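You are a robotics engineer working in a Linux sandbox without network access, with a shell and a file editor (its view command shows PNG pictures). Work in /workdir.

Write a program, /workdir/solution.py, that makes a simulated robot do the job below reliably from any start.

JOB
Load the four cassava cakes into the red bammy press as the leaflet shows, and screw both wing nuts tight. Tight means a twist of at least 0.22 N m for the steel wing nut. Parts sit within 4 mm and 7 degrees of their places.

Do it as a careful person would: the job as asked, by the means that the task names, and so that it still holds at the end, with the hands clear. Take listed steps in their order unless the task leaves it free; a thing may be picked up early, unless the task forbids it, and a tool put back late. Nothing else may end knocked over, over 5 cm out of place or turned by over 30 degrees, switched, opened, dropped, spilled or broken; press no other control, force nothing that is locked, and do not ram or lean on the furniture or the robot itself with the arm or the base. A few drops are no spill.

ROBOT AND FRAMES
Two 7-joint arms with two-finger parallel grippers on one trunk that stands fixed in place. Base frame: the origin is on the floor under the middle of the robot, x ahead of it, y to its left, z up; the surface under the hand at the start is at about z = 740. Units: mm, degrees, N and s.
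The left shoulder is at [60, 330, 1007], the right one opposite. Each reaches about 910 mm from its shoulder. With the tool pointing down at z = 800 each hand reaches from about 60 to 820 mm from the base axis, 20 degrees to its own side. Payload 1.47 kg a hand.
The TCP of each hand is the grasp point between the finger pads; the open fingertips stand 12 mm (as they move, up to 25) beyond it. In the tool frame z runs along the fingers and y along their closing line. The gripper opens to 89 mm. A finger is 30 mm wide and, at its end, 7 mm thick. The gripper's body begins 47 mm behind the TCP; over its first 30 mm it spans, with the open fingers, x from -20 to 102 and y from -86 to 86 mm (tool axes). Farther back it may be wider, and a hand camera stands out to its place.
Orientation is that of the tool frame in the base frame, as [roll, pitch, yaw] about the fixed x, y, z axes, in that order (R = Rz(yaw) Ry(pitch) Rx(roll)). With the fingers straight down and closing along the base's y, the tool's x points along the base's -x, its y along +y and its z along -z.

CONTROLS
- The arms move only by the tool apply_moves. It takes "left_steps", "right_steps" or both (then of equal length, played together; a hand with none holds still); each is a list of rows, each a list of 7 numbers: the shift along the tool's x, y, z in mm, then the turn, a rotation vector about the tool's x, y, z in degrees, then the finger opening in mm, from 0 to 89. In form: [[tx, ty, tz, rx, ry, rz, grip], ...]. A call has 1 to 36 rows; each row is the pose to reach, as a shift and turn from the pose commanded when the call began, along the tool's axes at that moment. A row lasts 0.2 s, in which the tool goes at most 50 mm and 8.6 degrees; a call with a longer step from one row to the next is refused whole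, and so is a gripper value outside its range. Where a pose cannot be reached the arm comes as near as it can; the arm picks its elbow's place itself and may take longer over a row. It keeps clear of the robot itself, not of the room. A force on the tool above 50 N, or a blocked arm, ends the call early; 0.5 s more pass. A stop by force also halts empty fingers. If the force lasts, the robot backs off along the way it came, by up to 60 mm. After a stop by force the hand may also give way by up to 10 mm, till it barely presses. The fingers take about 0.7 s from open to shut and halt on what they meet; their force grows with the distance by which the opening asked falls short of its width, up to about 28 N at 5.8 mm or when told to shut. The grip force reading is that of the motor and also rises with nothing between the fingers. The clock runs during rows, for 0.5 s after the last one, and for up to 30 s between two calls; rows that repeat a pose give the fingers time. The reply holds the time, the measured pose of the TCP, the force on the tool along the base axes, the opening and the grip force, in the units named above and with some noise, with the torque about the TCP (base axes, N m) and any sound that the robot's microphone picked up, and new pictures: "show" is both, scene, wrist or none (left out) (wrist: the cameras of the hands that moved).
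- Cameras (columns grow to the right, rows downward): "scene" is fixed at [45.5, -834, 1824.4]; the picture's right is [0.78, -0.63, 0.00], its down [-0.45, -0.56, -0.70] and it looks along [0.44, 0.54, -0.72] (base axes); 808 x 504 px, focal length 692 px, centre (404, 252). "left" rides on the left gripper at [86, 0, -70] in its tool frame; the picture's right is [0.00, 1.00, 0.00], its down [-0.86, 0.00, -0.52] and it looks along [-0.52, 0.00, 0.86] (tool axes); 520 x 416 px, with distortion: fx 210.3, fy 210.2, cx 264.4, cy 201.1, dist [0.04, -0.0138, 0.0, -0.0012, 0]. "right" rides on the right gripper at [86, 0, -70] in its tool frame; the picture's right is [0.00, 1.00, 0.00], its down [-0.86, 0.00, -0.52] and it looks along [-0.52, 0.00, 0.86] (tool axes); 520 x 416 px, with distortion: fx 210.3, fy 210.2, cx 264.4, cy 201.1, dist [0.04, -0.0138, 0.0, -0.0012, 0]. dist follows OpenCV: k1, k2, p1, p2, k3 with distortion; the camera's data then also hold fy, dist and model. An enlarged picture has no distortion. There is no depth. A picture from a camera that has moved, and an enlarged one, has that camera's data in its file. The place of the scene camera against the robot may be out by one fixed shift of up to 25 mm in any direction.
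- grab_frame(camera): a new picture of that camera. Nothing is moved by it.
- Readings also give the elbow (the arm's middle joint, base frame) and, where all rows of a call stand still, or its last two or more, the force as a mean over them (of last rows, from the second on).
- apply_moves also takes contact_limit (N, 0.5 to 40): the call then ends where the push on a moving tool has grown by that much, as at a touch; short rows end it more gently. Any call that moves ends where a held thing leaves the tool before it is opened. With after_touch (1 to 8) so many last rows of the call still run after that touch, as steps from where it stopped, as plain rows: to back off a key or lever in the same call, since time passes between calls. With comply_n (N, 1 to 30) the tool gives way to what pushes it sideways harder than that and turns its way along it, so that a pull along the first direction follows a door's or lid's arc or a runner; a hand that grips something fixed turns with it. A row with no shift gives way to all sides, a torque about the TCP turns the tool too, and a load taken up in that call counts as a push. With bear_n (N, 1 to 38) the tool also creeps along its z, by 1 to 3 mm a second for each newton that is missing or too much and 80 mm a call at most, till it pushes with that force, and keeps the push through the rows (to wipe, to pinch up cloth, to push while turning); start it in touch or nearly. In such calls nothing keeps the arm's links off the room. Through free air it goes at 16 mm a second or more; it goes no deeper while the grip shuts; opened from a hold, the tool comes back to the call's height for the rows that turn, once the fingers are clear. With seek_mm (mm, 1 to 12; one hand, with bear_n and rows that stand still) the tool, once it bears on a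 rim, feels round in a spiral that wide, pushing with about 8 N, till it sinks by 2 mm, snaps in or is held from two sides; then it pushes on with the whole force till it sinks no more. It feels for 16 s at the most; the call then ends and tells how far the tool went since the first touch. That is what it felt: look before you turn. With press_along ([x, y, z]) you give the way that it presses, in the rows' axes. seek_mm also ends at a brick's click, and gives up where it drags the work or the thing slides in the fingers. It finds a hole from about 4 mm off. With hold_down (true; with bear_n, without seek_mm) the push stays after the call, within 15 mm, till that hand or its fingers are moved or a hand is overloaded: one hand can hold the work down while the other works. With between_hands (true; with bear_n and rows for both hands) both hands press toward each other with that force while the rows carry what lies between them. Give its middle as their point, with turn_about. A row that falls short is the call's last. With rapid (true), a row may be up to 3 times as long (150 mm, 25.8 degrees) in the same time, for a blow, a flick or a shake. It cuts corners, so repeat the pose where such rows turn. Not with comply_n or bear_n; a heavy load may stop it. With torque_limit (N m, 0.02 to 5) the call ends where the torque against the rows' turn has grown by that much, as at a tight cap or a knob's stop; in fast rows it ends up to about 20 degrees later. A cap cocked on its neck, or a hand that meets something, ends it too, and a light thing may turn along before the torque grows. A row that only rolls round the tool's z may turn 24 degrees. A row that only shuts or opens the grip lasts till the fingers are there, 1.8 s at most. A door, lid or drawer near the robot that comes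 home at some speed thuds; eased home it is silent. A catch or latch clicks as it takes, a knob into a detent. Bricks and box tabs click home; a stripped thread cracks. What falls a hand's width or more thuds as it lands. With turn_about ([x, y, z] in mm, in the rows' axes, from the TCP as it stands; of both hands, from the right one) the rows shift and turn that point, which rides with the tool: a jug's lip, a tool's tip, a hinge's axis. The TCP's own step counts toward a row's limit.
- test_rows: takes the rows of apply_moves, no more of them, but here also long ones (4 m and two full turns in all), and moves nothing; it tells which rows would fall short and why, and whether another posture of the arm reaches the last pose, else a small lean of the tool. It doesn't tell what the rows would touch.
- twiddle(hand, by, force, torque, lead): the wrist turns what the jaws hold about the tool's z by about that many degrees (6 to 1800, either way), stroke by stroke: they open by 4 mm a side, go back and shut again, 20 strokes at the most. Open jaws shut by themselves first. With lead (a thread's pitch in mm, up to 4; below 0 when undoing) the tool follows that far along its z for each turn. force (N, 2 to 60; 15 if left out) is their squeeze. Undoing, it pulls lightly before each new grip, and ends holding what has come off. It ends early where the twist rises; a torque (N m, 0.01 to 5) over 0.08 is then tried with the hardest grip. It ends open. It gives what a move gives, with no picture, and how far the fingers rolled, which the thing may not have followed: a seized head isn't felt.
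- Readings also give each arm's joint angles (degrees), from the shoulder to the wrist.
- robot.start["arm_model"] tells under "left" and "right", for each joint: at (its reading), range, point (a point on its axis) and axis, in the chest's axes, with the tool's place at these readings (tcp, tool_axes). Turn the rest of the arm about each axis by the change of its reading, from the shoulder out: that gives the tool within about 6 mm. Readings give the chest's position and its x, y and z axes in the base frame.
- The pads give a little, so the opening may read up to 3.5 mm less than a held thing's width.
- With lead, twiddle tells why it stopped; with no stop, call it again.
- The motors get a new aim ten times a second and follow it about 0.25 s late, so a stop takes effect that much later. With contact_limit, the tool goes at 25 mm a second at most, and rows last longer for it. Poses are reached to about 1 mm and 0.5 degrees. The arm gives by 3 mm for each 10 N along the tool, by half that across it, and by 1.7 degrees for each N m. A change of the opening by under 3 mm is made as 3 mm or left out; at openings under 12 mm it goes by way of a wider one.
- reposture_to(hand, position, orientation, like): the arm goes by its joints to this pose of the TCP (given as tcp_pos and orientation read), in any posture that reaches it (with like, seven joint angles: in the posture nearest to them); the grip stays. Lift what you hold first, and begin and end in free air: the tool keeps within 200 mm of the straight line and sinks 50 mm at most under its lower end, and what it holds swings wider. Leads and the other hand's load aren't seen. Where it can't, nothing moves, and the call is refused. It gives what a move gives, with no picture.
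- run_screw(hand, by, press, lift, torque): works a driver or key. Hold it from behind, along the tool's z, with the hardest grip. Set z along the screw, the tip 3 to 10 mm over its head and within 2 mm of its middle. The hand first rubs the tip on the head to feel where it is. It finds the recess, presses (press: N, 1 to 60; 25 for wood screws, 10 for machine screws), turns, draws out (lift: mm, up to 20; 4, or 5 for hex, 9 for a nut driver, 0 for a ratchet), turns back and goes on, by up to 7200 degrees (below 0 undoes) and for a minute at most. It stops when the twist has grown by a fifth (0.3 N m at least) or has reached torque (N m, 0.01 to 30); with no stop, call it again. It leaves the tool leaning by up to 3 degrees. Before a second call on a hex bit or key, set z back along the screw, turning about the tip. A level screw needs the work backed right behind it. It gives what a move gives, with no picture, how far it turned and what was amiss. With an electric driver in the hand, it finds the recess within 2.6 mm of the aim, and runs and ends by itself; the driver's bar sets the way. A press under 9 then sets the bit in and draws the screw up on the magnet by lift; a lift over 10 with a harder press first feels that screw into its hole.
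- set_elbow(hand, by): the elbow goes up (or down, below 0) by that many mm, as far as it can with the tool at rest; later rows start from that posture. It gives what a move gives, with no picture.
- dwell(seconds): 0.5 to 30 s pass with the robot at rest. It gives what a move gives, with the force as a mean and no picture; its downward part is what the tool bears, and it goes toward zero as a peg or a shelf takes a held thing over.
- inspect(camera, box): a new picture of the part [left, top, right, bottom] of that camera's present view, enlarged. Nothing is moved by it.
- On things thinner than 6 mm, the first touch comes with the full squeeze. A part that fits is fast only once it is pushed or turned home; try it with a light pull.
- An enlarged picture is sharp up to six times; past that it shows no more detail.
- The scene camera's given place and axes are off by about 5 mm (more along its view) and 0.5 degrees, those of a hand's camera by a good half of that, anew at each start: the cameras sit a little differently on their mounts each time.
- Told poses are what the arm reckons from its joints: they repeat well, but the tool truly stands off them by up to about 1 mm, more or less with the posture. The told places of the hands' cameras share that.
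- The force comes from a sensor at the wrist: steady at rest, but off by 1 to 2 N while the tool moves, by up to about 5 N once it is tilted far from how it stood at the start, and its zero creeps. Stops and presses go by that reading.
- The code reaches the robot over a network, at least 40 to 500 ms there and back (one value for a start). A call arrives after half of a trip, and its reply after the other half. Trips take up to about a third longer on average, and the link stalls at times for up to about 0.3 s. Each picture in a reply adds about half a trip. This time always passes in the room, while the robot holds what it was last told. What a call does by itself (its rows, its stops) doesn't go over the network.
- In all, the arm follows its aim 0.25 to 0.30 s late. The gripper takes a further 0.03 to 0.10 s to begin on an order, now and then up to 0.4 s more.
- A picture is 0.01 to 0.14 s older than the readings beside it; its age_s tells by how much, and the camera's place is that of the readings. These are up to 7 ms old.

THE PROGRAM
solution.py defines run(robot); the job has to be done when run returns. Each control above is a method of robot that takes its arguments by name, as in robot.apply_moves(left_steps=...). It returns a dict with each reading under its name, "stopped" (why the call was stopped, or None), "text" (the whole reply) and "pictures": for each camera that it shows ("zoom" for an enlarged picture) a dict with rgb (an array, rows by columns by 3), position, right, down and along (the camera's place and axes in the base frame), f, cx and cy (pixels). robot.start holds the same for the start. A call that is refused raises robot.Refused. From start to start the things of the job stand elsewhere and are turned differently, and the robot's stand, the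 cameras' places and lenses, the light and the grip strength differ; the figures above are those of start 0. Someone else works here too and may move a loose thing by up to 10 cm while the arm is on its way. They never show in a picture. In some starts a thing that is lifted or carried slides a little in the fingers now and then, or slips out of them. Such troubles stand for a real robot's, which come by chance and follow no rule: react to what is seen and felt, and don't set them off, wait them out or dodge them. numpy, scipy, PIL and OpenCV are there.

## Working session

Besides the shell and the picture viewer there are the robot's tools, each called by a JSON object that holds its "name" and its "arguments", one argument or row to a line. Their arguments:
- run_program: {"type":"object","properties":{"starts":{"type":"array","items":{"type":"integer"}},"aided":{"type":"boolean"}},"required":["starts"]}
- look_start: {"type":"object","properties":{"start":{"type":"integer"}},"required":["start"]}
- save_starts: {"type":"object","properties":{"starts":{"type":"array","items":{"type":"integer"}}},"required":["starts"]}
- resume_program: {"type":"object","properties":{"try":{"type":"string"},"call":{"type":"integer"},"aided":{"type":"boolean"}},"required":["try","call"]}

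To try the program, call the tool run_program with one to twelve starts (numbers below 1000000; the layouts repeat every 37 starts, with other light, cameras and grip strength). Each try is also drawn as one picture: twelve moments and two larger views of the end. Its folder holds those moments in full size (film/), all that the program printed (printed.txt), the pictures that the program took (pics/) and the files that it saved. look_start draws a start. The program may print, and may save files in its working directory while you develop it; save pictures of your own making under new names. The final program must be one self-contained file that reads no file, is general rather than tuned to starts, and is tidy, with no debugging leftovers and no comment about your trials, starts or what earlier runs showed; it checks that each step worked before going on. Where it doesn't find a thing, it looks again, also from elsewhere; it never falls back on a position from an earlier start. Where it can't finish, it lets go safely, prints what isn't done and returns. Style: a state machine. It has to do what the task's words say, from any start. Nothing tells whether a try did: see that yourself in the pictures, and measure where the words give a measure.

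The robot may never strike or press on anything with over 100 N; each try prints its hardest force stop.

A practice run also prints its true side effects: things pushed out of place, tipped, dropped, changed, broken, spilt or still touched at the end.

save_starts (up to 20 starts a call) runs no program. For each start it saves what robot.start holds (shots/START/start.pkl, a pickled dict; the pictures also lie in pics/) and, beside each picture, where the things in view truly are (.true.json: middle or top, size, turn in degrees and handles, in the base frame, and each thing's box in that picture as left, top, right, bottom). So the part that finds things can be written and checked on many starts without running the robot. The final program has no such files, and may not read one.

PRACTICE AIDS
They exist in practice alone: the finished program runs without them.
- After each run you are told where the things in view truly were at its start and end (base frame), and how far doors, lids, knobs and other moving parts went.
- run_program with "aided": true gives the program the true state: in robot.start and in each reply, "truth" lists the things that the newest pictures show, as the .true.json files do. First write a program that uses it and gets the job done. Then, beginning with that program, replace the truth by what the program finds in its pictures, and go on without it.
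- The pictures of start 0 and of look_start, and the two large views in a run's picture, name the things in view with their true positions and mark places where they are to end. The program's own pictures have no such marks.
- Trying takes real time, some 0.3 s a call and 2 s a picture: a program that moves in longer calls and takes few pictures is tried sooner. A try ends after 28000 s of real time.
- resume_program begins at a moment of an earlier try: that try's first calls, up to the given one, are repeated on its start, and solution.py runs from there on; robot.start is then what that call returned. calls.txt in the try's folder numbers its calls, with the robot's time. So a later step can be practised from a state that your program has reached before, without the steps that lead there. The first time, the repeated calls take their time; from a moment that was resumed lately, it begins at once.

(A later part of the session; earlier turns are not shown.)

```bash
cd /workdir; cat src/a_head.py src/b_shapes.py
```

```text
"""Loads four cassava cakes into the bammy press and screws both wing nuts tight.

The order is the leaflet's: rings, cakes, plungers, bar, wing nuts. Every part is found
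with the hand cameras by fitting its outline, measured again in the fingers, lowered under
a force limit and checked before the next one is fetched. Units are mm, degrees and N.
"""
from collections import namedtuple
from functools import lru_cache
from itertools import product

import cv2
import numpy as np
from scipy.optimize import least_squares, linear_sum_assignment
from scipy.spatial.transform import Rotation

UP = np.array([0.0, 0.0, 1.0])
TABLE = 740.0

# The press: heights in the base frame, places along its long axis.
PLATE_TOP, RIM_TOP, STUD_TOP = 760.0, 767.0, 849.5
PLATE_HALF = (178.0, 48.0)
SEATS = (-99.0, -33.0, 33.0, 99.0)
STUDS = (-153.0, 153.0)
DRAIN_RADIUS = 12.0
THREAD_PITCH = 1.25

# The leaflet stands on its lower edge and leans back.
LEAFLET_WIDTH, LEAFLET_DEPTH, LEAFLET_HEIGHT = 420.0, 193.0, 265.0
TRAY_HALF, TRAY_FLOOR, TRAY_TOP = 90.0, 744.0, 752.0

# The hand: half the width of a pad, and its camera in the tool frame.
PAD_HALF = 16.0
CAMERA_PLACE = np.array([86.0, 0.0, -70.0])
CAMERA_AXES = np.array([[0.0, 1.0, 0.0], [-0.856, 0.0, -0.517], [-0.517, 0.0, 0.856]]).T
CAMERA_FOCAL, CAMERA_CENTRE, CAMERA_SIZE = 212.0, np.array([262.0, 204.0]), np.array([520, 416])


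# ---------------------------------------------------------------- geometry

def unit(v):
    v = np.asarray(v, float)
    return v / (np.linalg.norm(v, axis=-1, keepdims=True) + 1e-12)


def wrap(angle):
    return (angle + 180.0) % 360.0 - 180.0


def turn(vector):
    """Rotation matrix of a rotation vector in degrees."""
    return Rotation.from_rotvec(vector, degrees=True).as_matrix()


def turn_vector(matrix):
    return Rotation.from_matrix(matrix).as_rotvec(degrees=True)


def about_z(angle):
    return turn(np.multiply.outer(angle, UP))


def heading(v):
    return np.degrees(np.arctan2(v[..., 1], v[..., 0]))


def toward(angle):
    a = np.radians(angle)
    return np.stack([np.cos(a), np.sin(a), np.zeros_like(a)], -1)


def angle_between(a, b):
    return np.degrees(np.arccos(np.clip((unit(a) * unit(b)).sum(-1), -1, 1)))


def dot(a, b):
    return (a * b).sum(-1)


def flat_norm(v):
    return np.hypot(v[..., 0], v[..., 1])


def flat_distance(a, b):
    return float(np.hypot(a[0] - b[0], a[1] - b[1]))


def disc(radius, step):
    """Level shifts on a square grid, up to the radius."""
    line = np.arange(-int(radius / step), int(radius / step) + 1) * step
    grid = np.stack(np.meshgrid(line, line, 0.0), -1).reshape(-1, 3)
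    return grid[flat_norm(grid) <= radius]


class Pose:
    """A frame: its origin p and its axes, the columns of R."""

    def __init__(self, p, R=None):
        self.p = np.array(p, float)
        self.R = np.eye(3) if R is None else np.array(R, float)

    def __call__(self, points):
        return np.asarray(points, float) @ self.R.T + self.p

    def __matmul__(self, other):
        return Pose(self(other.p), self.R @ other.R)

    def local(self, points):
        return (np.asarray(points, float) - self.p) @ self.R

    def inverse(self):
        return Pose(-self.p @ self.R, self.R.T)

    def shifted(self, by):
        return Pose(self.p + by, self.R)

    def raised(self, by):
        return self.shifted(by * UP)

    def turned(self, R, about):
        return Pose(about + R @ (self.p - about), R @ self.R)

    def gap(self, other):
        """Distance and angle to another pose."""
        return np.linalg.norm(other.p - self.p), np.linalg.norm(turn_vector(self.R.T @ other.R))

    @property
    def axis(self):
        return self.R[:, 2]

    @property
    def lean(self):
        return angle_between(self.axis, UP)


# ---------------------------------------------------------------- shapes of the parts

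def prism(corners, low, high, axes=(0, 1, 2)):
    """A convex polygon (counterclockwise) drawn out from low to high, as (planes, corners)."""
    corners = np.array(corners, float)
    along = unit(np.roll(corners, -1, 0) - corners)
    out = np.c_[along[:, 1], -along[:, 0]]
    normals = np.vstack([np.c_[out, np.zeros(len(out))], UP, -UP])
    offsets = np.r_[(out * corners).sum(1), high, -low]
    points = np.vstack([np.c_[corners, np.full(len(corners), h)] for h in (low, high)])
    order = np.argsort(axes)
    return (normals[:, order], offsets), points[:, order]


def block(x, y, z):
    return prism([(x[0], y[0]), (x[1], y[0]), (x[1], y[1]), (x[0], y[1])], *z)


def drum(radius, low, high, x=0.0, y=0.0):
    return prism(toward(np.arange(0.0, 360.0, 15.0))[:, :2] * radius + (x, y), low, high)


def circle(radius, height, x=0.0):
    angles = np.linspace(0, 360, int(np.clip(radius * 3, 20, 60)), endpoint=False)
    return toward(angles) * radius + (x, 0, height), toward(angles + 90)


def segment(a, b, spacing=1.5):
    a, b = np.array(a, float), np.array(b, float)
    count = max(1, int(np.linalg.norm(b - a) / spacing))
    share = (np.arange(count)[:, None] + 0.5) / count
    return a + (b - a) * share, np.tile(unit(b - a), (count, 1))


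class Shape:
    """A thing's convex pieces and the edges that a camera sees; z is its axis, its foot at z = 0."""

    def __init__(self, solids, edges=(), walls=(), bore=0.0):
        self.solids, self.walls, self.bore = solids, walls, bore
        self.edges = list(edges)
        self.corners = np.vstack([s[1] for s in solids])
        self.low, self.high = self.corners.min(0), self.corners.max(0)
        self.middle = (self.low + self.high) / 2
        self.size = np.linalg.norm(self.corners - self.middle, axis=1).max()

    def hides(self, points, eye):
        """Which points lie behind or inside it, seen from the eye (all in its own frame)."""
        result, rays = np.zeros(len(points), bool), eye - points
        for (normals, offsets), _ in self.solids:
            room, rate = offsets - 0.3 - points @ normals.T, rays @ normals.T
            reach = room / np.where(np.abs(rate) < 1e-9, 1e-9, rate)
            result |= np.where(rate < 0, reach, 0).max(1).clip(0) < np.where(rate >= 0, reach, 1).min(1).clip(max=1)
        if self.bore:
            shares = [np.clip((z - points[:, 2:]) / (rays[:, 2:] + 1e-9), 0, 1) for z in (0, self.high[2])]
            result &= np.maximum(*[flat_norm(points + share * rays) for share in shares]) > self.bore + 0.1
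        return result

    def outline(self, pose, eye, screens=()):
        """Edge points and their tangents in its own frame, without those that are hidden."""
        here, edges = pose.local(eye), list(self.edges)
        for radius, low, high in self.walls:
            span = np.degrees(np.arccos(min(1.0, radius / (flat_norm(here) + 1e-6))))
            for side in (-span, span):
                foot = toward(heading(here) + side) * radius
                edges.append(segment(foot + low * UP, foot + high * UP, 2.0))
        points, tangents = (np.vstack(column) for column in zip(*edges))
        seen = ~self.hides(points, here)
        for shape, place in screens:
            seen[seen] = ~shape.hides(place.local(pose(points[seen])), place.local(eye))
        return points[seen], tangents[seen]

    def distance(self, points, limit):
        """Distance of points in the thing's frame from it, up to the limit; never too long."""
        result = np.full(len(points), float(limit))
        for (normals, offsets), corners in self.solids:
            near = ((points > corners.min(0) - limit) & (points < corners.max(0) + limit)).all(1)
            result[near] = np.minimum(result[near], (points[near] @ normals.T - offsets).max(1, initial=-99))
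        return result

    def resting(self, R, at, floor=TABLE):
        """The pose with these axes whose middle is over `at` and which touches the floor."""
        middle = R @ self.middle
        return Pose([at[0] - middle[0], at[1] - middle[1], floor - (self.corners @ R[2]).min()], R)


def nut_shape():
    wing = np.array([(8.0, 1.0), (12.7, 2.3), (19.75, 13.0), (19.75, 20.0), (17.0, 22.8),
                     (13.3, 21.8), (8.0, 10.3)])
    solids = [drum(9.0, 0, 12)]
    edges = [circle(r, h) for r in (9.0, 4.25) for h in (0, 12)]
    for side in (1, -1):
        corners = (wing * (side, 1))[::side]
        solids.append(prism(corners, -2.2, 2.2, axes=(0, 2, 1)))
        edges += [segment((a[0], y, a[1]), (b[0], y, b[1]))
                  for a, b in zip(corners, corners[1:]) for y in (-2.05, 2.05)]
    return Shape(solids, edges, [(9.0, 0, 12)])


def cake_shape(squeeze=1.0):
    """A cake; between the fingers it is narrower along its y."""
    scale, outline = np.array([1.0, squeeze, 1.0]), toward(np.arange(0.0, 360.0, 15.0))
    solids = [prism((outline * radius * scale)[:, :2], low, 22 - low) for radius, low in ((21, 1.5), (19.5, 0))]
    circles = (circle(19.45, 22), circle(19.45, 0), circle(20.9, 1.5))
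    return Shape(solids, [(points * scale, unit(tangents * scale)) for points, tangents in circles],
                 [(20.9, 1.5, 20.5)] if squeeze == 1 else ())


def bar_shape():
    edges = rectangle(172, 17, 0, 1, 5.0) + rectangle(172, 17, 18, 1, 5.0) + [circle(5.0, 18, x) for x in STUDS]
    return Shape([block((-172, 172), (-17, 17), (0, 18))], edges)


def rectangle(x, y, z, corner, spacing=6.0):
    """The straight parts of a level rectangle with round corners."""
    return ([segment((corner - x, side * y, z), (x - corner, side * y, z), spacing) for side in (1, -1)]
            + [segment((side * x, corner - y, z), (side * x, y - corner, z), spacing) for side in (1, -1)])


def press_shape():
    (x, y), plate, rim, tip = PLATE_HALF, PLATE_TOP - TABLE, RIM_TOP - TABLE, STUD_TOP - TABLE
    solids = [block((-x, x), (-y, y), (0, plate))]
    solids += [drum(30.5, plate, rim, seat) for seat in SEATS] + [drum(4.0, plate, tip, stud) for stud in STUDS]
    solids += [drum(7.5, plate, plate + 5, 165 * i, 36 * j) for i in (1, -1) for j in (1, -1)]
    return Shape(solids, [circle(r, rim, seat) for seat in SEATS for r in (26.25, 30.45)])


def tray_shape():
    half, top = TRAY_HALF, TRAY_TOP - TABLE
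    whole = (-half, half)
    solids = [block(whole, whole, (0, TRAY_FLOOR - TABLE))]
    for wall in ((-half, 5 - half), (half - 5, half)):
        solids += [block(wall, whole, (0, top)), block(whole, wall, (0, top))]
    return Shape(solids, rectangle(half, half, top - 1, 15))


def leaflet_shape():
    """The origin is the middle of its lower edge; y points to its back."""
    half = LEAFLET_WIDTH / 2
    top = np.array([0, LEAFLET_DEPTH / 2, LEAFLET_HEIGHT])
    solid = prism([(0, 0), (LEAFLET_DEPTH, 0), top[1:]], -half, half, axes=(1, 2, 0))
    ends = [np.array([x, 0, 1.0]) for x in (-half, half)]
    return Shape([solid], [segment(*ends, 8.0)] + [segment(end, end + top / 3, 4.0) for end in ends])


SHAPES = {
    "press": press_shape(),
    "tray": tray_shape(),
    "leaflet": leaflet_shape(),
    "ring": Shape([drum(25.5, 0, 36)], [circle(r, h) for r in (25.4, 22.4) for h in (0, 36)],
                  [(25.4, 0, 36)], bore=22.5),
    "cake": cake_shape(),
    "squeezed cake": cake_shape(0.91),
    "cake top": Shape([drum(19.5, 0, 22)], [circle(19.45, 22)]),
    "plunger": Shape([drum(21.5, 0, 11), drum(11.0, 11, 38.7), drum(10.0, 11, 40)],
                     [circle(21.5, 11), circle(21.5, 0), circle(10.9, 11), circle(10.9, 38.7)],
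                     [(21.5, 0, 11), (10.9, 11, 38)]),
    "bar": bar_shape(),
    "nut": nut_shape(),
    "seat": Shape([drum(30.5, -7, 0)], [circle(r, 0) for r in (26.25, 30.45)]),
    "stud": Shape([drum(4.0, -89, -1), drum(3.0, -1, 0)], [circle(3.0, 0)], [(4.0, -70, -2)]),
}


def fingertip(opening):
    """How far the fingertips stand beyond the TCP; the linkage lengthens as it shuts."""
    return float(np.sqrt(55.0 ** 2 - (opening / 2 - 9.0) ** 2) - 29.7)


def finger_solids(opening):
    """Pads, ribs and linkage in the tool frame."""
    tip, half = fingertip(opening), opening / 2
    pieces = ((PAD_HALF, 7, 0, 41), (8, 13, 7, 41), (12, 27, 41, 55), (16, max(46, 70 - half), 55, 90))
    return [block((-width, width), sorted((side * half, side * (half + out))), (tip - back, tip - front))
            for side in (1, -1) for width, out, front, back in pieces]


PALM = [block((-25, 25), (-54, 54), (-150, -46))]
FITTINGS = [block((74, 110), (-14, 14), (-101, -66)), block((-57, 90), (-22, 22), (-150, -82)),
            block((-38, 38), (-54, 54), (-150, -77))]
WRIST = [block((-40, 40), (-40, 40), (-190, -150)), block((-60, 60), (-60, 60), (-300, -190))]


def skin(solids, spacing):
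    """Points all over the faces of the boxes round these solids."""
    points = []
    for _, corners in solids:
        low, high = corners.min(0), corners.max(0)
        lines = [np.linspace(a, b, int(np.ceil((b - a) / spacing)) + 1) for a, b in zip(low, high)]
        grid = np.stack(np.meshgrid(*lines), -1).reshape(-1, 3)
        points.append(grid[(np.isclose(grid, low) | np.isclose(grid, high)).any(1)])
    return np.vstack(points)


@lru_cache(maxsize=None)
def hand_points(opening):
    """Points on the hand in the tool frame, and the room that each needs besides."""
    fingers = finger_solids(opening)
    groups = ((skin(fingers[:2] + fingers[4:6], 7), 0), (skin(fingers[2:4] + fingers[6:], 12), 3),
              (skin(PALM + FITTINGS, 17), 5), (skin(WRIST, 30), 14))
    return np.vstack([g[0] for g in groups]), np.concatenate([np.full(len(g[0]), g[1]) for g in groups])
```

```bash
cd /workdir; cat src/c_view.py src/d_world.py
```

```text
# ---------------------------------------------------------------- pictures

Fit = namedtuple("Fit", "pose quality count")

# How far a fit may move a thing: along x, y, z (mm) and about them (degrees).
SLIDING = (20, 20, 0.01, 0.01, 0.01, 0.01)
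ON_THE_FLAT = (20, 20, 0.01, 0.01, 0.01, 20)
FREELY = (20, 20, 20, 20, 20, 20)


class View:
    """An enlarged hand camera picture: a pinhole camera with its image."""

    def __init__(self, picture, correction=np.zeros(6), screens=()):
        self.picture, self.rgb, self.screens = picture, picture["rgb"], list(screens)
        left, _, right = np.linalg.svd(np.array([picture[k] for k in ("right", "down", "along")]).T)
        self.told = Pose(picture["position"], left @ right)
        self.focal = float(picture["f"])
        self.centre = np.array([picture["cx"], picture["cy"]]) - 0.5
        self.limits = np.array(self.rgb.shape[1::-1])
        self.correct(correction)
        self._fields = {}

    def correct(self, correction):
        self.camera = self.told @ Pose(correction[:3], turn(correction[3:]))
        self.eye = self.camera.p
        return self

    def project(self, points):
        q = self.camera.local(points)
        return q[..., :2] / np.maximum(q[..., 2:], 1.0) * self.focal + self.centre

    def lift(self, pixels, z):
        """Where the rays through these pixels meet the level z."""
        x = (np.asarray(pixels, float) - self.centre) / self.focal
        rays = np.concatenate([x, np.ones(x.shape[:-1] + (1,))], -1) @ self.camera.R.T
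        return self.eye + rays * ((z - self.eye[2]) / np.minimum(rays[..., 2:], -1e-3))

    def contains(self, pixels, margin=2):
        return ((pixels >= margin) & (pixels < self.limits - 1 - margin)).all(-1)

    def scale(self, point):
        """Pixels per mm at this point."""
        return self.focal / max(self.camera.local(point)[2], 30.0)

    def sample(self, image, pixels):
        pixels = np.clip(pixels, -9999, 9999).astype(np.float32)
        return cv2.remap(image, pixels[..., 0], pixels[..., 1], cv2.INTER_LINEAR)

    def cover(self, solids, pose, grow=0.0):
        """Mask of the pixels that these solids cover."""
        mask = np.zeros(self.rgb.shape[:2], np.uint8)
        for _, corners in solids:
            points = pose(corners)
            points = points[self.camera.local(points)[:, 2] > 10]
            if len(points) > 2:
                hull = cv2.convexHull(np.clip(self.project(points), -9999, 9999).round().astype(np.int32))
                cv2.fillConvexPoly(mask, hull, 1)
                cv2.polylines(mask, [hull], True, 1, min(200, 1 + int(2 * grow * self.scale(points.mean(0)))))
        return mask > 0

    def field(self, name):
        """Smoothed, white-balanced and edge images, made when first asked for."""
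        if not self._fields:
            soft = cv2.GaussianBlur(self.rgb.astype(np.float32), (0, 0), 1.0)
            tone = np.sqrt(soft + 8) * 20
            gx, gy = (cv2.Sobel(tone, cv2.CV_32F, *d, ksize=3, scale=1 / 8) for d in ((1, 0), (0, 1)))
            power = (gx * gx + gy * gy).sum(2)
            floor = max(1.5, 2.2 * float(np.sqrt(np.percentile(power, 40))))
            double = np.dstack([(gx * gx - gy * gy).sum(2), 2 * (gx * gy).sum(2)])
            colours = soft[::4, ::4].reshape(-1, 3) + 4
            saturation = np.ptp(colours, axis=1) / colours.max(1)
            grey = np.median(colours[saturation <= max(0.3, np.percentile(saturation, 5))], axis=0)
            self._fields = {"soft": soft, "colour": (soft + 4) / grey, "tone": tone, "floor": floor,
                            "edge": np.sqrt(power), "grain": double / (power + (1.5 * floor) ** 2)[..., None]}
        return self._fields[name]

    def trace(self, points, tangents):
        """Pixels and image normals of edge points."""
        pixels = self.project(points)
        along = unit(self.project(points + 0.05 * tangents) - pixels)
        return pixels, np.c_[along[:, 1], -along[:, 0]]

    def find_edges(self, pixels, normals, reach):
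        """Offset to the best edge along each normal, and whether there is one."""
        steps = np.arange(-reach - 1, reach + 1.01, 0.5)
        lines = pixels[:, None] + steps[None, :, None] * normals[:, None]
        aside = 2 * (normals[:, None, ::-1] * (1, -1))
        left, middle, right = (self.sample(self.field("tone"), lines + k * aside) for k in (-1, 0, 1))
        tone = (left + middle + right) / 3
        slope = np.linalg.norm(tone[:, 2:] - tone[:, :-2], axis=2)
        crossing = np.linalg.norm(right - left, axis=2)[:, 2:-2] / 4
        before, here, after = slope[:, :-2], slope[:, 1:-1], slope[:, 2:]
        steps, floor = steps[2:-2], 0.65 * self.field("floor")
        peaks = (here >= before) & (here >= after) & (here > floor) & (crossing < 0.55 * here)
        merit = peaks * np.minimum(here, 8 * floor) * np.exp(-(steps / reach) ** 2)
        rows, best = np.arange(len(pixels)), merit.argmax(1)
        a, b, c = before[rows, best], here[rows, best], after[rows, best]
        return steps[best] + np.clip(0.25 * (a - c) / (a - 2 * b + c - 1e-6), -0.25, 0.25), merit[rows, best] > 0

    def visible(self, shape, pose, screens=()):
        points, tangents = shape.outline(pose, self.eye, self.screens + list(screens))
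        inside = self.contains(self.project(pose(points)), 4)
        return points[inside], tangents[inside]

    def search(self, shape, poses, radius, screens, keep):
        """Slides each pose over a level disc and gives the best matches of the outline."""
        middle = poses[0](shape.middle)
        step = max(1.0, 1.3 / self.scale(middle), radius / 22)
        grain = cv2.GaussianBlur(self.field("grain"), (0, 0), 0.45 * step * self.scale(middle))
        shifts, matches = disc(radius, step), []
        for pose in poses:
            points, tangents = self.visible(shape, pose, screens)
            if len(points) < 12:
                continue
            thin = slice(None, None, 1 + len(points) // 130)
            points, tangents = pose(points[thin]), tangents[thin] @ pose.R.T
            want = doubled(self.trace(points, tangents)[1]).astype(np.float32)
            x, y, z = ((shifts @ self.camera.R).T[..., None].astype(np.float32)
                       + self.camera.local(points).T[:, None].astype(np.float32))
            columns, rows = (value / z * self.focal + float(centre) for value, centre in zip((x, y), self.centre))
            scores = cv2.remap(grain, columns, rows, cv2.INTER_LINEAR).reshape(len(shifts), -1) @ want.ravel() / len(want)
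            matches.append((scores.max(), pose.shifted(shifts[scores.argmax()])))
        return [pose for _, pose in sorted(matches, key=lambda m: -m[0])[:keep]]

    def fit(self, shape, start, freedom=ON_THE_FLAT, screens=(), frame=np.eye(3), reaches=(1.6, 1.0, 0.7)):
        """Draws the outline onto the picture's edges; freedom counts along the frame's axes."""
        middle, freedom = start(shape.middle), np.array(freedom, float)
        scale = self.scale(middle)

        def moved(x):
            R = turn(frame @ (x[3:] * freedom[3:]))
            return Pose(middle + frame @ (x[:3] * freedom[:3]) + R @ (start.p - middle), R @ start.R)

        x = np.zeros(6)
        for reach in (*reaches, None):
            pose = moved(x)
            points, tangents = self.visible(shape, pose, screens)
            if len(points) < 12:
                return Fit(pose, 0.0, 0)
            pixels, normals = self.trace(pose(points), tangents @ pose.R.T)
            offsets, good = self.find_edges(pixels, normals, max(2.0, round((reach or 0.7) * scale)))
            if reach is None or good.sum() < 8:
                return Fit(pose, float(np.mean(good & (np.abs(offsets) < max(0.9, 0.4 * scale)))), len(points))
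            edges = pixels + offsets[:, None] * normals
            noise = max(0.5, 0.2 * scale)
            for _ in range(4):
                def misses(y):
                    return ((self.project(moved(y)(points[good])) - edges[good]) * normals[good]).sum(1) / noise
                miss = misses(x)
                slopes = np.array([(misses(x + 1e-3 * e) - miss) / 1e-3 for e in np.eye(6)]).T
                weights = 0.25 / (1 + miss ** 2)
                x = x - np.linalg.solve(slopes.T @ (slopes * weights[:, None]) + np.eye(6),
                                        slopes.T @ (miss * weights) + x)

    def locate(self, shape, poses, radius, freedom=ON_THE_FLAT, screens=(), frame=np.eye(3)):
        """The best fit that starts from one of these poses, each slid by up to the radius."""
        keep, reaches = (8, (4.0, 2.5, 1.6, 1.0, 0.7)) if freedom is FREELY else (3, (1.6, 1.0, 0.7))
        fits = [self.fit(shape, pose, freedom, screens, frame, reaches)
                for pose in self.search(shape, poses, radius, screens, keep)]
        return max(fits, key=lambda f: f.quality, default=Fit(poses[0], 0.0, 0))


def doubled(normals):
    """Directions as double angles, so that an edge matches whichever side is the brighter."""
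    return np.c_[normals[:, 0] ** 2 - normals[:, 1] ** 2, 2 * normals[:, 0] * normals[:, 1]]
# ---------------------------------------------------------------- what stands on the table

COUNT = {"ring": 4, "cake": 4, "plunger": 4, "bar": 1, "nut": 2}
# In the press: the height of a part's foot, and of the rim that it has to pass.
FOOT = {"ring": PLATE_TOP, "cake": PLATE_TOP, "plunger": 782.0, "bar": 822.0, "nut": 846.6}
RIM = {"ring": RIM_TOP, "cake": 796.0, "plunger": 796.0, "bar": STUD_TOP, "nut": STUD_TOP}
# The leans of its axis at which a part can lie when it has fallen over.
FALLEN = {"ring": (90,), "cake": (90,), "plunger": (90, 111), "nut": (90,)}
GOOD_FIT, FAIR_FIT = 0.55, 0.48

CELL = 3.0
MAP = np.stack(np.meshgrid(np.arange(150, 1080, CELL), np.arange(-990, 690, CELL), 0.0, indexing="ij"), -1)[:, :, 0]


def top_view(views, test, z):
    """A map of the level z: the share of views whose colour there passes the test (NaN: unseen)."""
    votes, seen = np.zeros(MAP.shape[:2]), np.zeros(MAP.shape[:2])
    for view in views:
        pixels = view.project(MAP + z * UP)
        inside = view.contains(pixels)
        votes += inside * test(*np.moveaxis(view.sample(view.field("colour"), pixels), -1, 0))
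        seen += inside
    return np.where(seen > 0, votes / np.maximum(seen, 1), np.nan)


def best_rectangle(image, half_length, half_width, angles):
    """The pose of the rectangle that best fits a patch of a map, and how well it does."""
    image = np.nan_to_num(image, nan=0.3).astype(np.float32)
    reach = int((np.hypot(half_length, half_width) + 20) / CELL)
    line = np.arange(-reach, reach + 1) * CELL
    grid = np.stack(np.meshgrid(line, line, 0.0, indexing="ij"), -1)[:, :, 0]

    def match(angle):
        outside = (np.abs(grid @ about_z(angle))[..., :2] - (half_length, half_width)).max(-1)
        inner = np.clip(0.5 - outside / CELL, 0, 1) * (outside > -20)
        band = np.clip(0.5 + outside / CELL, 0, 1) * (outside < 14)
        scores = cv2.filter2D(image, -1, (inner / inner.sum() - band / band.sum()).astype(np.float32))
        return scores.max(), angle, np.unravel_index(scores.argmax(), scores.shape)

    rough = max(match(angle) for angle in angles)[1]
    score, angle, cell = max(match(angle) for angle in rough + np.arange(-2.5, 2.6, 0.5))
    return Pose(MAP[cell] + TABLE * UP, about_z(angle)), score


def drain_holes(view, press):
    """The drain holes that a picture shows: their places on the press and their pixels."""
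    red, scale = cv2.GaussianBlur(view.rgb[..., 0], (0, 0), 0.6), view.scale(press.p)
    darkness = (1 - red / (cv2.medianBlur(red, 2 * int(5 * scale) + 1) + 1.0)).astype(np.float32)
    spots = np.minimum(cv2.GaussianBlur(darkness, (0, 0), 0.6 * scale), 0.25)
    shifts, places, pixels = disc(13, 0.6), [], []
    for seat in SEATS:
        holes = toward(np.arange(0.0, 360, 60)) * DRAIN_RADIUS + (seat, 0, PLATE_TOP - TABLE)
        shift = shifts[view.sample(spots, view.project(press(holes) + shifts[:, None])).sum(1).argmax()]
        found = []
        for hole in holes:
            pixel, reach = view.project(press(hole) + shift), int(3.6 * view.scale(press(hole))) + 1
            if view.contains(pixel, reach + 1):
                u, v = pixel.round().astype(int) - reach
                patch = darkness[v:v + 2 * reach + 1, u:u + 2 * reach + 1]
                weights = np.clip(patch / max(patch.max(), 1e-3) - 0.35, 0, 0.4)
                if patch.max() > 0.2 and weights.sum() - weights[1:-1, 1:-1].sum() < 0.1:
                    found.append((hole, np.tensordot(np.indices(patch.shape)[::-1], weights, 2) / weights.sum() + (u, v)))
        if len(found) >= 4:
            places += [hole for hole, _ in found]
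            pixels += [pixel for _, pixel in found]
    return np.array(places), np.array(pixels)


def coloured_like(view, kind, pose):
    """Whether the picture has the colour of this kind of part where the part would be."""
    covered = view.cover(SHAPES[kind].solids, pose)
    if not covered.any():
        return False
    red, _, blue = np.median(view.field("soft")[covered], axis=0) + 4
    low, high = {"plunger": (1.35, 9), "cake": (0.85, 1.6), "nut": (0.6, 1.45)}.get(kind, (0, 99))
    return low < red / blue < high


def foreign(view, bed, scale):
    """Mask of what lies on the red press or the brown bar and is not of its colour."""
    red, green, blue = np.moveaxis(np.log(view.field("colour")), -1, 0)
    kernel = np.ones((int(5 * scale) + 1,) * 2, np.uint8)
    bed = cv2.erode(bed.astype(np.uint8), kernel) > 0
    if not bed.any():
        return bed
    pale = red - green < 0.35 * np.median((red - green)[bed])
    yellow = green - blue > np.median((green - blue)[bed]) + 0.25
    return cv2.morphologyEx((bed & (pale | yellow)).astype(np.uint8), cv2.MORPH_OPEN, kernel[::2, ::2]) > 0


def stood_up(pose, rest=0.0):
    """The pose turned about its foot, the shortest way, until it leans by no more than the rest."""
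    return pose.turned(turn(unit(np.cross(pose.axis, UP)) * max(0.0, pose.lean - rest)), pose.p)


class Part:
    """A ring, cake, plunger, bar or nut; slot is its place in the press once it sits there."""

    def __init__(self, kind, pose, sharpness=0.0, slot=None, propped=False):
        self.kind, self.shape, self.pose = kind, SHAPES[kind], pose
        self.sharpness, self.slot, self.propped, self.last_view = sharpness, slot, propped, None

    @property
    def middle(self):
        return self.pose(self.shape.middle)

    @property
    def upright(self):
        return self.pose.lean < 25


class World:
    """The press, the tray, the leaflet and the parts, as the pictures have shown them."""

    def __init__(self):
        self.fixtures, self.parts = {}, []

    @property
    def press(self):
        return self.fixtures["press"]

    def loose(self, kind=None):
        return [part for part in self.parts if part.slot is None and kind in (None, part.kind)]

    def seated(self, kind):
        return {part.slot: part for part in self.parts if part.kind == kind and part.slot is not None}

    def free_slots(self, kind):
        return [slot for slot in range(COUNT[kind]) if slot not in self.seated(kind)]

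    def missing(self):
        return [kind for kind, count in COUNT.items() if sum(p.kind == kind for p in self.parts) < count]

    def bodies(self, without=None):
        return ([(SHAPES[name], pose) for name, pose in self.fixtures.items()]
                + [(part.shape, part.pose) for part in self.parts if part is not without])

    def screens(self, point, without=None, but=()):
        """What may hide things near this point."""
        return [(shape, pose) for shape, pose in self.bodies(without)
                if shape not in but and flat_distance(pose(shape.middle), point) < shape.size + 90]

    def floor(self, point):
        tray = self.fixtures.get("tray")
        return TRAY_FLOOR if tray and np.abs(tray.local(point)[:2]).max() < TRAY_HALF else TABLE

    def distance(self, points, limit, without=None):
        """Distance of each point from the nearest thing over the table, up to the limit."""
        flat = points.reshape(-1, 3)
        result = np.full(len(flat), float(limit))
        low = np.flatnonzero(flat[:, 2] < STUD_TOP + 30 + limit)
        for shape, pose in self.bodies(without):
            corners = pose(shape.corners)
            near = low if corners[:, 2].max() < STUD_TOP + 30 else np.arange(len(flat))
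            for axis in (1, 0, 2):
                values = flat[near, axis]
                near = near[(values > corners[:, axis].min() - limit) & (values < corners[:, axis].max() + limit)]
            if len(near):
                result[near] = np.minimum(result[near], shape.distance(pose.local(flat[near]), limit))
        return result.reshape(points.shape[:-1])

    def find_large_things(self, views):
        """Finds the press, the tray, the leaflet and a loose bar by colour and size."""
        def refined(name, pose):
            fits = [view.locate(SHAPES[name], [pose], 6, screens=self.screens(pose.p, but=[SHAPES[name]]))
                    for view in views if len(view.visible(SHAPES[name], pose)[0]) > 30]
            fits = [fit for fit in fits if fit.quality > GOOD_FIT and fit.pose.gap(pose)[0] < 10]
            return max(fits, key=lambda fit: fit.quality * fit.count).pose if fits else pose

        if "press" not in self.fixtures:
            red = top_view(views, lambda r, g, b: r > 1.5 * np.maximum(g, b), PLATE_TOP - 2)
            pose, score = best_rectangle(red, *PLATE_HALF, np.arange(0, 180, 4.0))
            if score < 0.5:
                return
            self.fixtures["press"] = refined("press", pose)
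        on_table = flat_norm(MAP - self.press.p) < 640

        blue = top_view(views, lambda r, g, b: b > 1.5 * r, TRAY_TOP - 3) * on_table
        pose, score = best_rectangle(blue, TRAY_HALF, TRAY_HALF, np.arange(0, 90, 4.0))
        if score > 0.4:
            self.fixtures["tray"] = refined("tray", pose)

        white = top_view(views, lambda r, g, b: np.minimum(r, b) > 1.3, TABLE) * on_table
        pose, score = best_rectangle(white, LEAFLET_WIDTH / 2, 7, np.arange(-150, -30, 4.0))
        if score > 0.3:
            self.fixtures["leaflet"] = refined("leaflet", pose @ Pose([0, -7, 0]))

        if not self.seated("bar"):
            self.parts = [part for part in self.parts if part.kind != "bar"]
            brown = top_view(views, lambda r, g, b: r > 1.12 * g, TABLE + 15) * on_table
            brown[(np.abs(self.press.local(MAP)[..., :2]) < np.add(PLATE_HALF, 6)).all(-1)] = 0
            pose, score = best_rectangle(brown, 172, 18, np.arange(0, 180, 4.0))
            if score > 0.5:
                self.parts.append(Part("bar", refined("bar", pose)))

    def slot_pose(self, kind, slot):
        ring = self.seated("ring").get(slot) if kind in ("cake", "plunger") else None
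        place = ring.pose.p if ring else self.press(({"bar": (0,), "nut": STUDS}.get(kind, SEATS)[slot], 0, 0))
        return Pose([place[0], place[1], FOOT[kind]], self.press.R)

    def in_slot(self, view, kind, slot):
        """The part of this kind, if the view shows one sitting squarely in this slot."""
        shape, seat = SHAPES["cake top" if kind == "cake" else kind], self.slot_pose(kind, slot)
        screens = [(part.shape, part.pose) for part in self.parts if part.slot is not None]
        poses = [seat @ Pose(np.zeros(3), about_z(angle)) for angle in (range(0, 180, 10) if kind == "nut" else [0])]
        lean = 5 if kind == "nut" else 0.4 if kind == "bar" else 1
        fit = view.locate(shape, poses, 2.5, (1.5, 1.5, 1.5, lean, lean, 10 if kind == "nut" else 0.5), screens)
        note("in slot", kind, slot, round(fit.quality, 2), fit.count, fit.pose.p - seat.p, "lean", round(fit.pose.lean, 1))  #dev
        draw(view, shape, fit.pose, screens)  #dev
        if (fit.quality > (0.82 if kind == "cake" else 0.6) and fit.count > 30 and fit.pose.gap(seat)[0] < 4
                and fit.pose.lean < 3 + 2 * lean and (kind != "cake" or self.filled(view, slot))):
            return Part(kind, Pose([*fit.pose.p[:2], seat.p[2]], stood_up(fit.pose).R), slot=slot)
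        return None

    def filled(self, view, slot):
        """Whether something hides the red floor of a seated ring."""
        ring = self.seated("ring")[slot]
        floor = disc(19, 2) + 0.5 * UP
        pixels = view.project(ring.pose(floor[~ring.shape.hides(floor, ring.pose.local(view.eye))]))
        pixels = pixels[view.contains(pixels)]
        if len(pixels) < 20:
            return False
        red, green, _ = view.sample(view.field("colour"), pixels[None])[0].T
        return np.mean(red > 1.25 * green) < 0.3

    def rest_poses(self, kind, at, fallen):
        shape, floor = SHAPES[kind], self.floor(at)
        if fallen:
            turns = range(0, 180 if kind in ("ring", "cake") else 360, 15)
            return [shape.resting(about_z(a) @ turn([lean, 0, 0]), at, floor) for lean in FALLEN[kind] for a in turns]
        return [shape.resting(about_z(a), at, floor) for a in (range(0, 180, 15) if kind == "nut" else [0])]

    def recognise(self, view, kind, poses, radius, freedom=None, without=None):
        """The best fit of a loose part near these poses; its quality is 0 if the colour is wrong."""
        shape = SHAPES[kind]
        if freedom is None and poses[0].lean > 25:
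            freedom = (20, 20, 0.5, 4, 4, 20)
        elif freedom is None:
            freedom = ON_THE_FLAT if kind in ("nut", "bar") else SLIDING
        fit = view.locate(shape, poses, radius, freedom, self.screens(poses[0].p, without))
        seen = fit.count > 0.4 * len(shape.outline(fit.pose, view.eye)[0])
        return fit if seen and coloured_like(view, kind, fit.pose) else fit._replace(quality=0.0)

    def clutter(self, view):
        """Mask of what a picture shows besides the known things."""
        mask = view.field("edge") > max(6.0, 2.6 * view.field("floor"))
        beds = [(SHAPES["press"], self.press)] + [(part.shape, part.pose) for part in self.parts if part.kind == "bar"]
        for shape, pose in beds:
            mask &= ~view.cover(shape.solids, pose, 3.5)
            if self.missing():
                mask |= foreign(view, view.cover(shape.solids[:1], pose), view.scale(pose.p))
        mask &= ~view.cover(SHAPES["press"].solids[5:], self.press, 3.5)
        for shape, pose in view.screens + self.bodies():
            if all(shape is not bed for bed, _ in beds):
                mask &= ~view.cover(shape.solids[1:] if shape is SHAPES["tray"] else shape.solids, pose, 3.5)
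        return mask

    def observe(self, view):
        """Brings the loose parts up to date: those that are there, gone or new in this view."""
        doubted = []
        for part in self.loose():
            pixels = view.project(part.pose(part.shape.corners))
            if view.contains(pixels).mean() < 0.45 and not view.contains(view.project(part.middle)):
                continue
            fit = self.recognise(view, part.kind, [part.pose], 5, FREELY if part.propped else None, part)
            if fit.quality > (FAIR_FIT if part.propped else GOOD_FIT):
                part.last_view = view
                sharpness = view.scale(part.middle) * fit.quality * np.sqrt(fit.count)
                if sharpness > 0.7 * part.sharpness or fit.pose.gap(part.pose)[0] > 2:
                    part.pose, part.sharpness = fit.pose, sharpness
            elif part.kind != "bar" and view.contains(pixels).all() and fit.count > 40:
                doubted.append(part)
        self.parts = [part for part in self.parts if part not in doubted]
        self.find_small_things(view)
        clutter = self.clutter(view)
        self.parts += [part for part in doubted
                       if clutter[view.cover(part.shape.solids, part.pose, 1)].mean() > 0.12]

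    def patches(self, view):
        """The unexplained patches of a picture, the largest first: where each lies, and its size."""
        mask = self.clutter(view).astype(np.uint8)
        count, labels = cv2.connectedComponents(cv2.dilate(mask, np.ones((7, 7), np.uint8)))
        found = []
        for label in range(1, count):
            rows, columns = np.nonzero((labels == label) & (mask > 0))
            spots = view.lift(np.c_[columns, rows], TABLE + 18)
            at = (spots.min(0) + spots.max(0)) / 2
            size, area = flat_norm(spots - at).max(), len(spots) / view.scale(at) ** 2
            if 7 < size < 110 and area > 30 and flat_distance(at, self.press.p) < 620:
                found.append((area, at, size))
        return [patch[1:] for patch in sorted(found, key=lambda patch: -patch[0])]

    def find_small_things(self, view, lost=None):
        """Tries the outlines of the small parts on each patch; of a lost kind, in any pose."""
        tried = []
        while len(tried) < (4 if lost else 30) and lost in (None, *self.missing()):
            fresh = [(at, size) for at, size in self.patches(view) if all(flat_distance(at, old) > 3 for old in tried)]
            if not fresh:
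                return
            at, size = fresh[0]
            tried.append(at)
            part = self.identify_propped(view, lost, at, size) if lost else self.identify(view, at, size)
            if part:
                part.last_view = view
                self.parts.append(part)

    def identify(self, view, at, size):
        """The part that rests flat on the table or the tray at this patch, if there is one."""
        rounds = [([("ring", False), ("cake", False), ("plunger", False)], 0.78),
                  ([("nut", False), ("nut", True)], GOOD_FIT),
                  ([(kind, True) for kind in ("ring", "cake", "plunger") if kind in self.missing()], 0.7)]
        fits = []
        for trials, needed in rounds:
            for kind, fallen in trials:
                radius = max(12, size - 8) if kind == "nut" else max(22, size)
                fit = self.recognise(view, kind, self.rest_poses(kind, at, fallen), radius)
                part = Part(kind, fit.pose, view.scale(at) * fit.quality * np.sqrt(fit.count))
                if self.distance(part.middle[None], 12)[0] > 4:
                    fits.append((fit.quality, part))
            good = [(quality * part.sharpness, part) for quality, part in fits if quality > needed]
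            if good:
                return max(good, key=lambda pair: pair[0])[1]
        return None

    def identify_propped(self, view, kind, at, size):
        """A part of this kind that lies at this patch on top of something or leans on it."""
        shape, fits = SHAPES[kind], []
        leans = np.arange(0, 91 if kind in ("ring", "cake") else 181, 22.5)
        axes = [about_z(a) @ turn([lean, 0, 0]) @ about_z(spin) for lean in leans
                for a in (range(0, 360, 30) if lean % 180 else [0])
                for spin in ([0] if kind != "nut" else (0, 60, 120) if lean % 180 else range(0, 180, 20))]
        for level in (TABLE + 4, PLATE_TOP + 3, RIM["cake"], FOOT["bar"] + 18):
            middle = view.lift(view.project(at), level + shape.middle[2] + 2)
            if level < PLATE_TOP or self.distance(middle[None], 60)[0] < shape.size + 12:
                poses = [Pose(middle - R @ shape.middle, R) for R in axes]
                fit = self.recognise(view, kind, poses, max(16, size - 10), FREELY)
                corners = fit.pose(shape.corners)
                gap = min(corners[:, 2].min() - TABLE, self.distance(corners, 30).min())
                note("propped", kind, level, round(fit.quality, 2), fit.count, fit.pose(shape.middle), round(fit.pose.lean), "gap", round(gap, 1))  #dev
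                if fit.quality > FAIR_FIT and -8 < gap < 10:
                    fits.append(fit)
        if not fits:
            return None
        pose = max(fits, key=lambda fit: fit.quality).pose
        if kind in ("ring", "cake") and pose.lean > 90:
            pose = pose.turned(turn(180 * pose.R[:, 0]), pose(shape.middle))
        return Part(kind, pose, propped=True)
```

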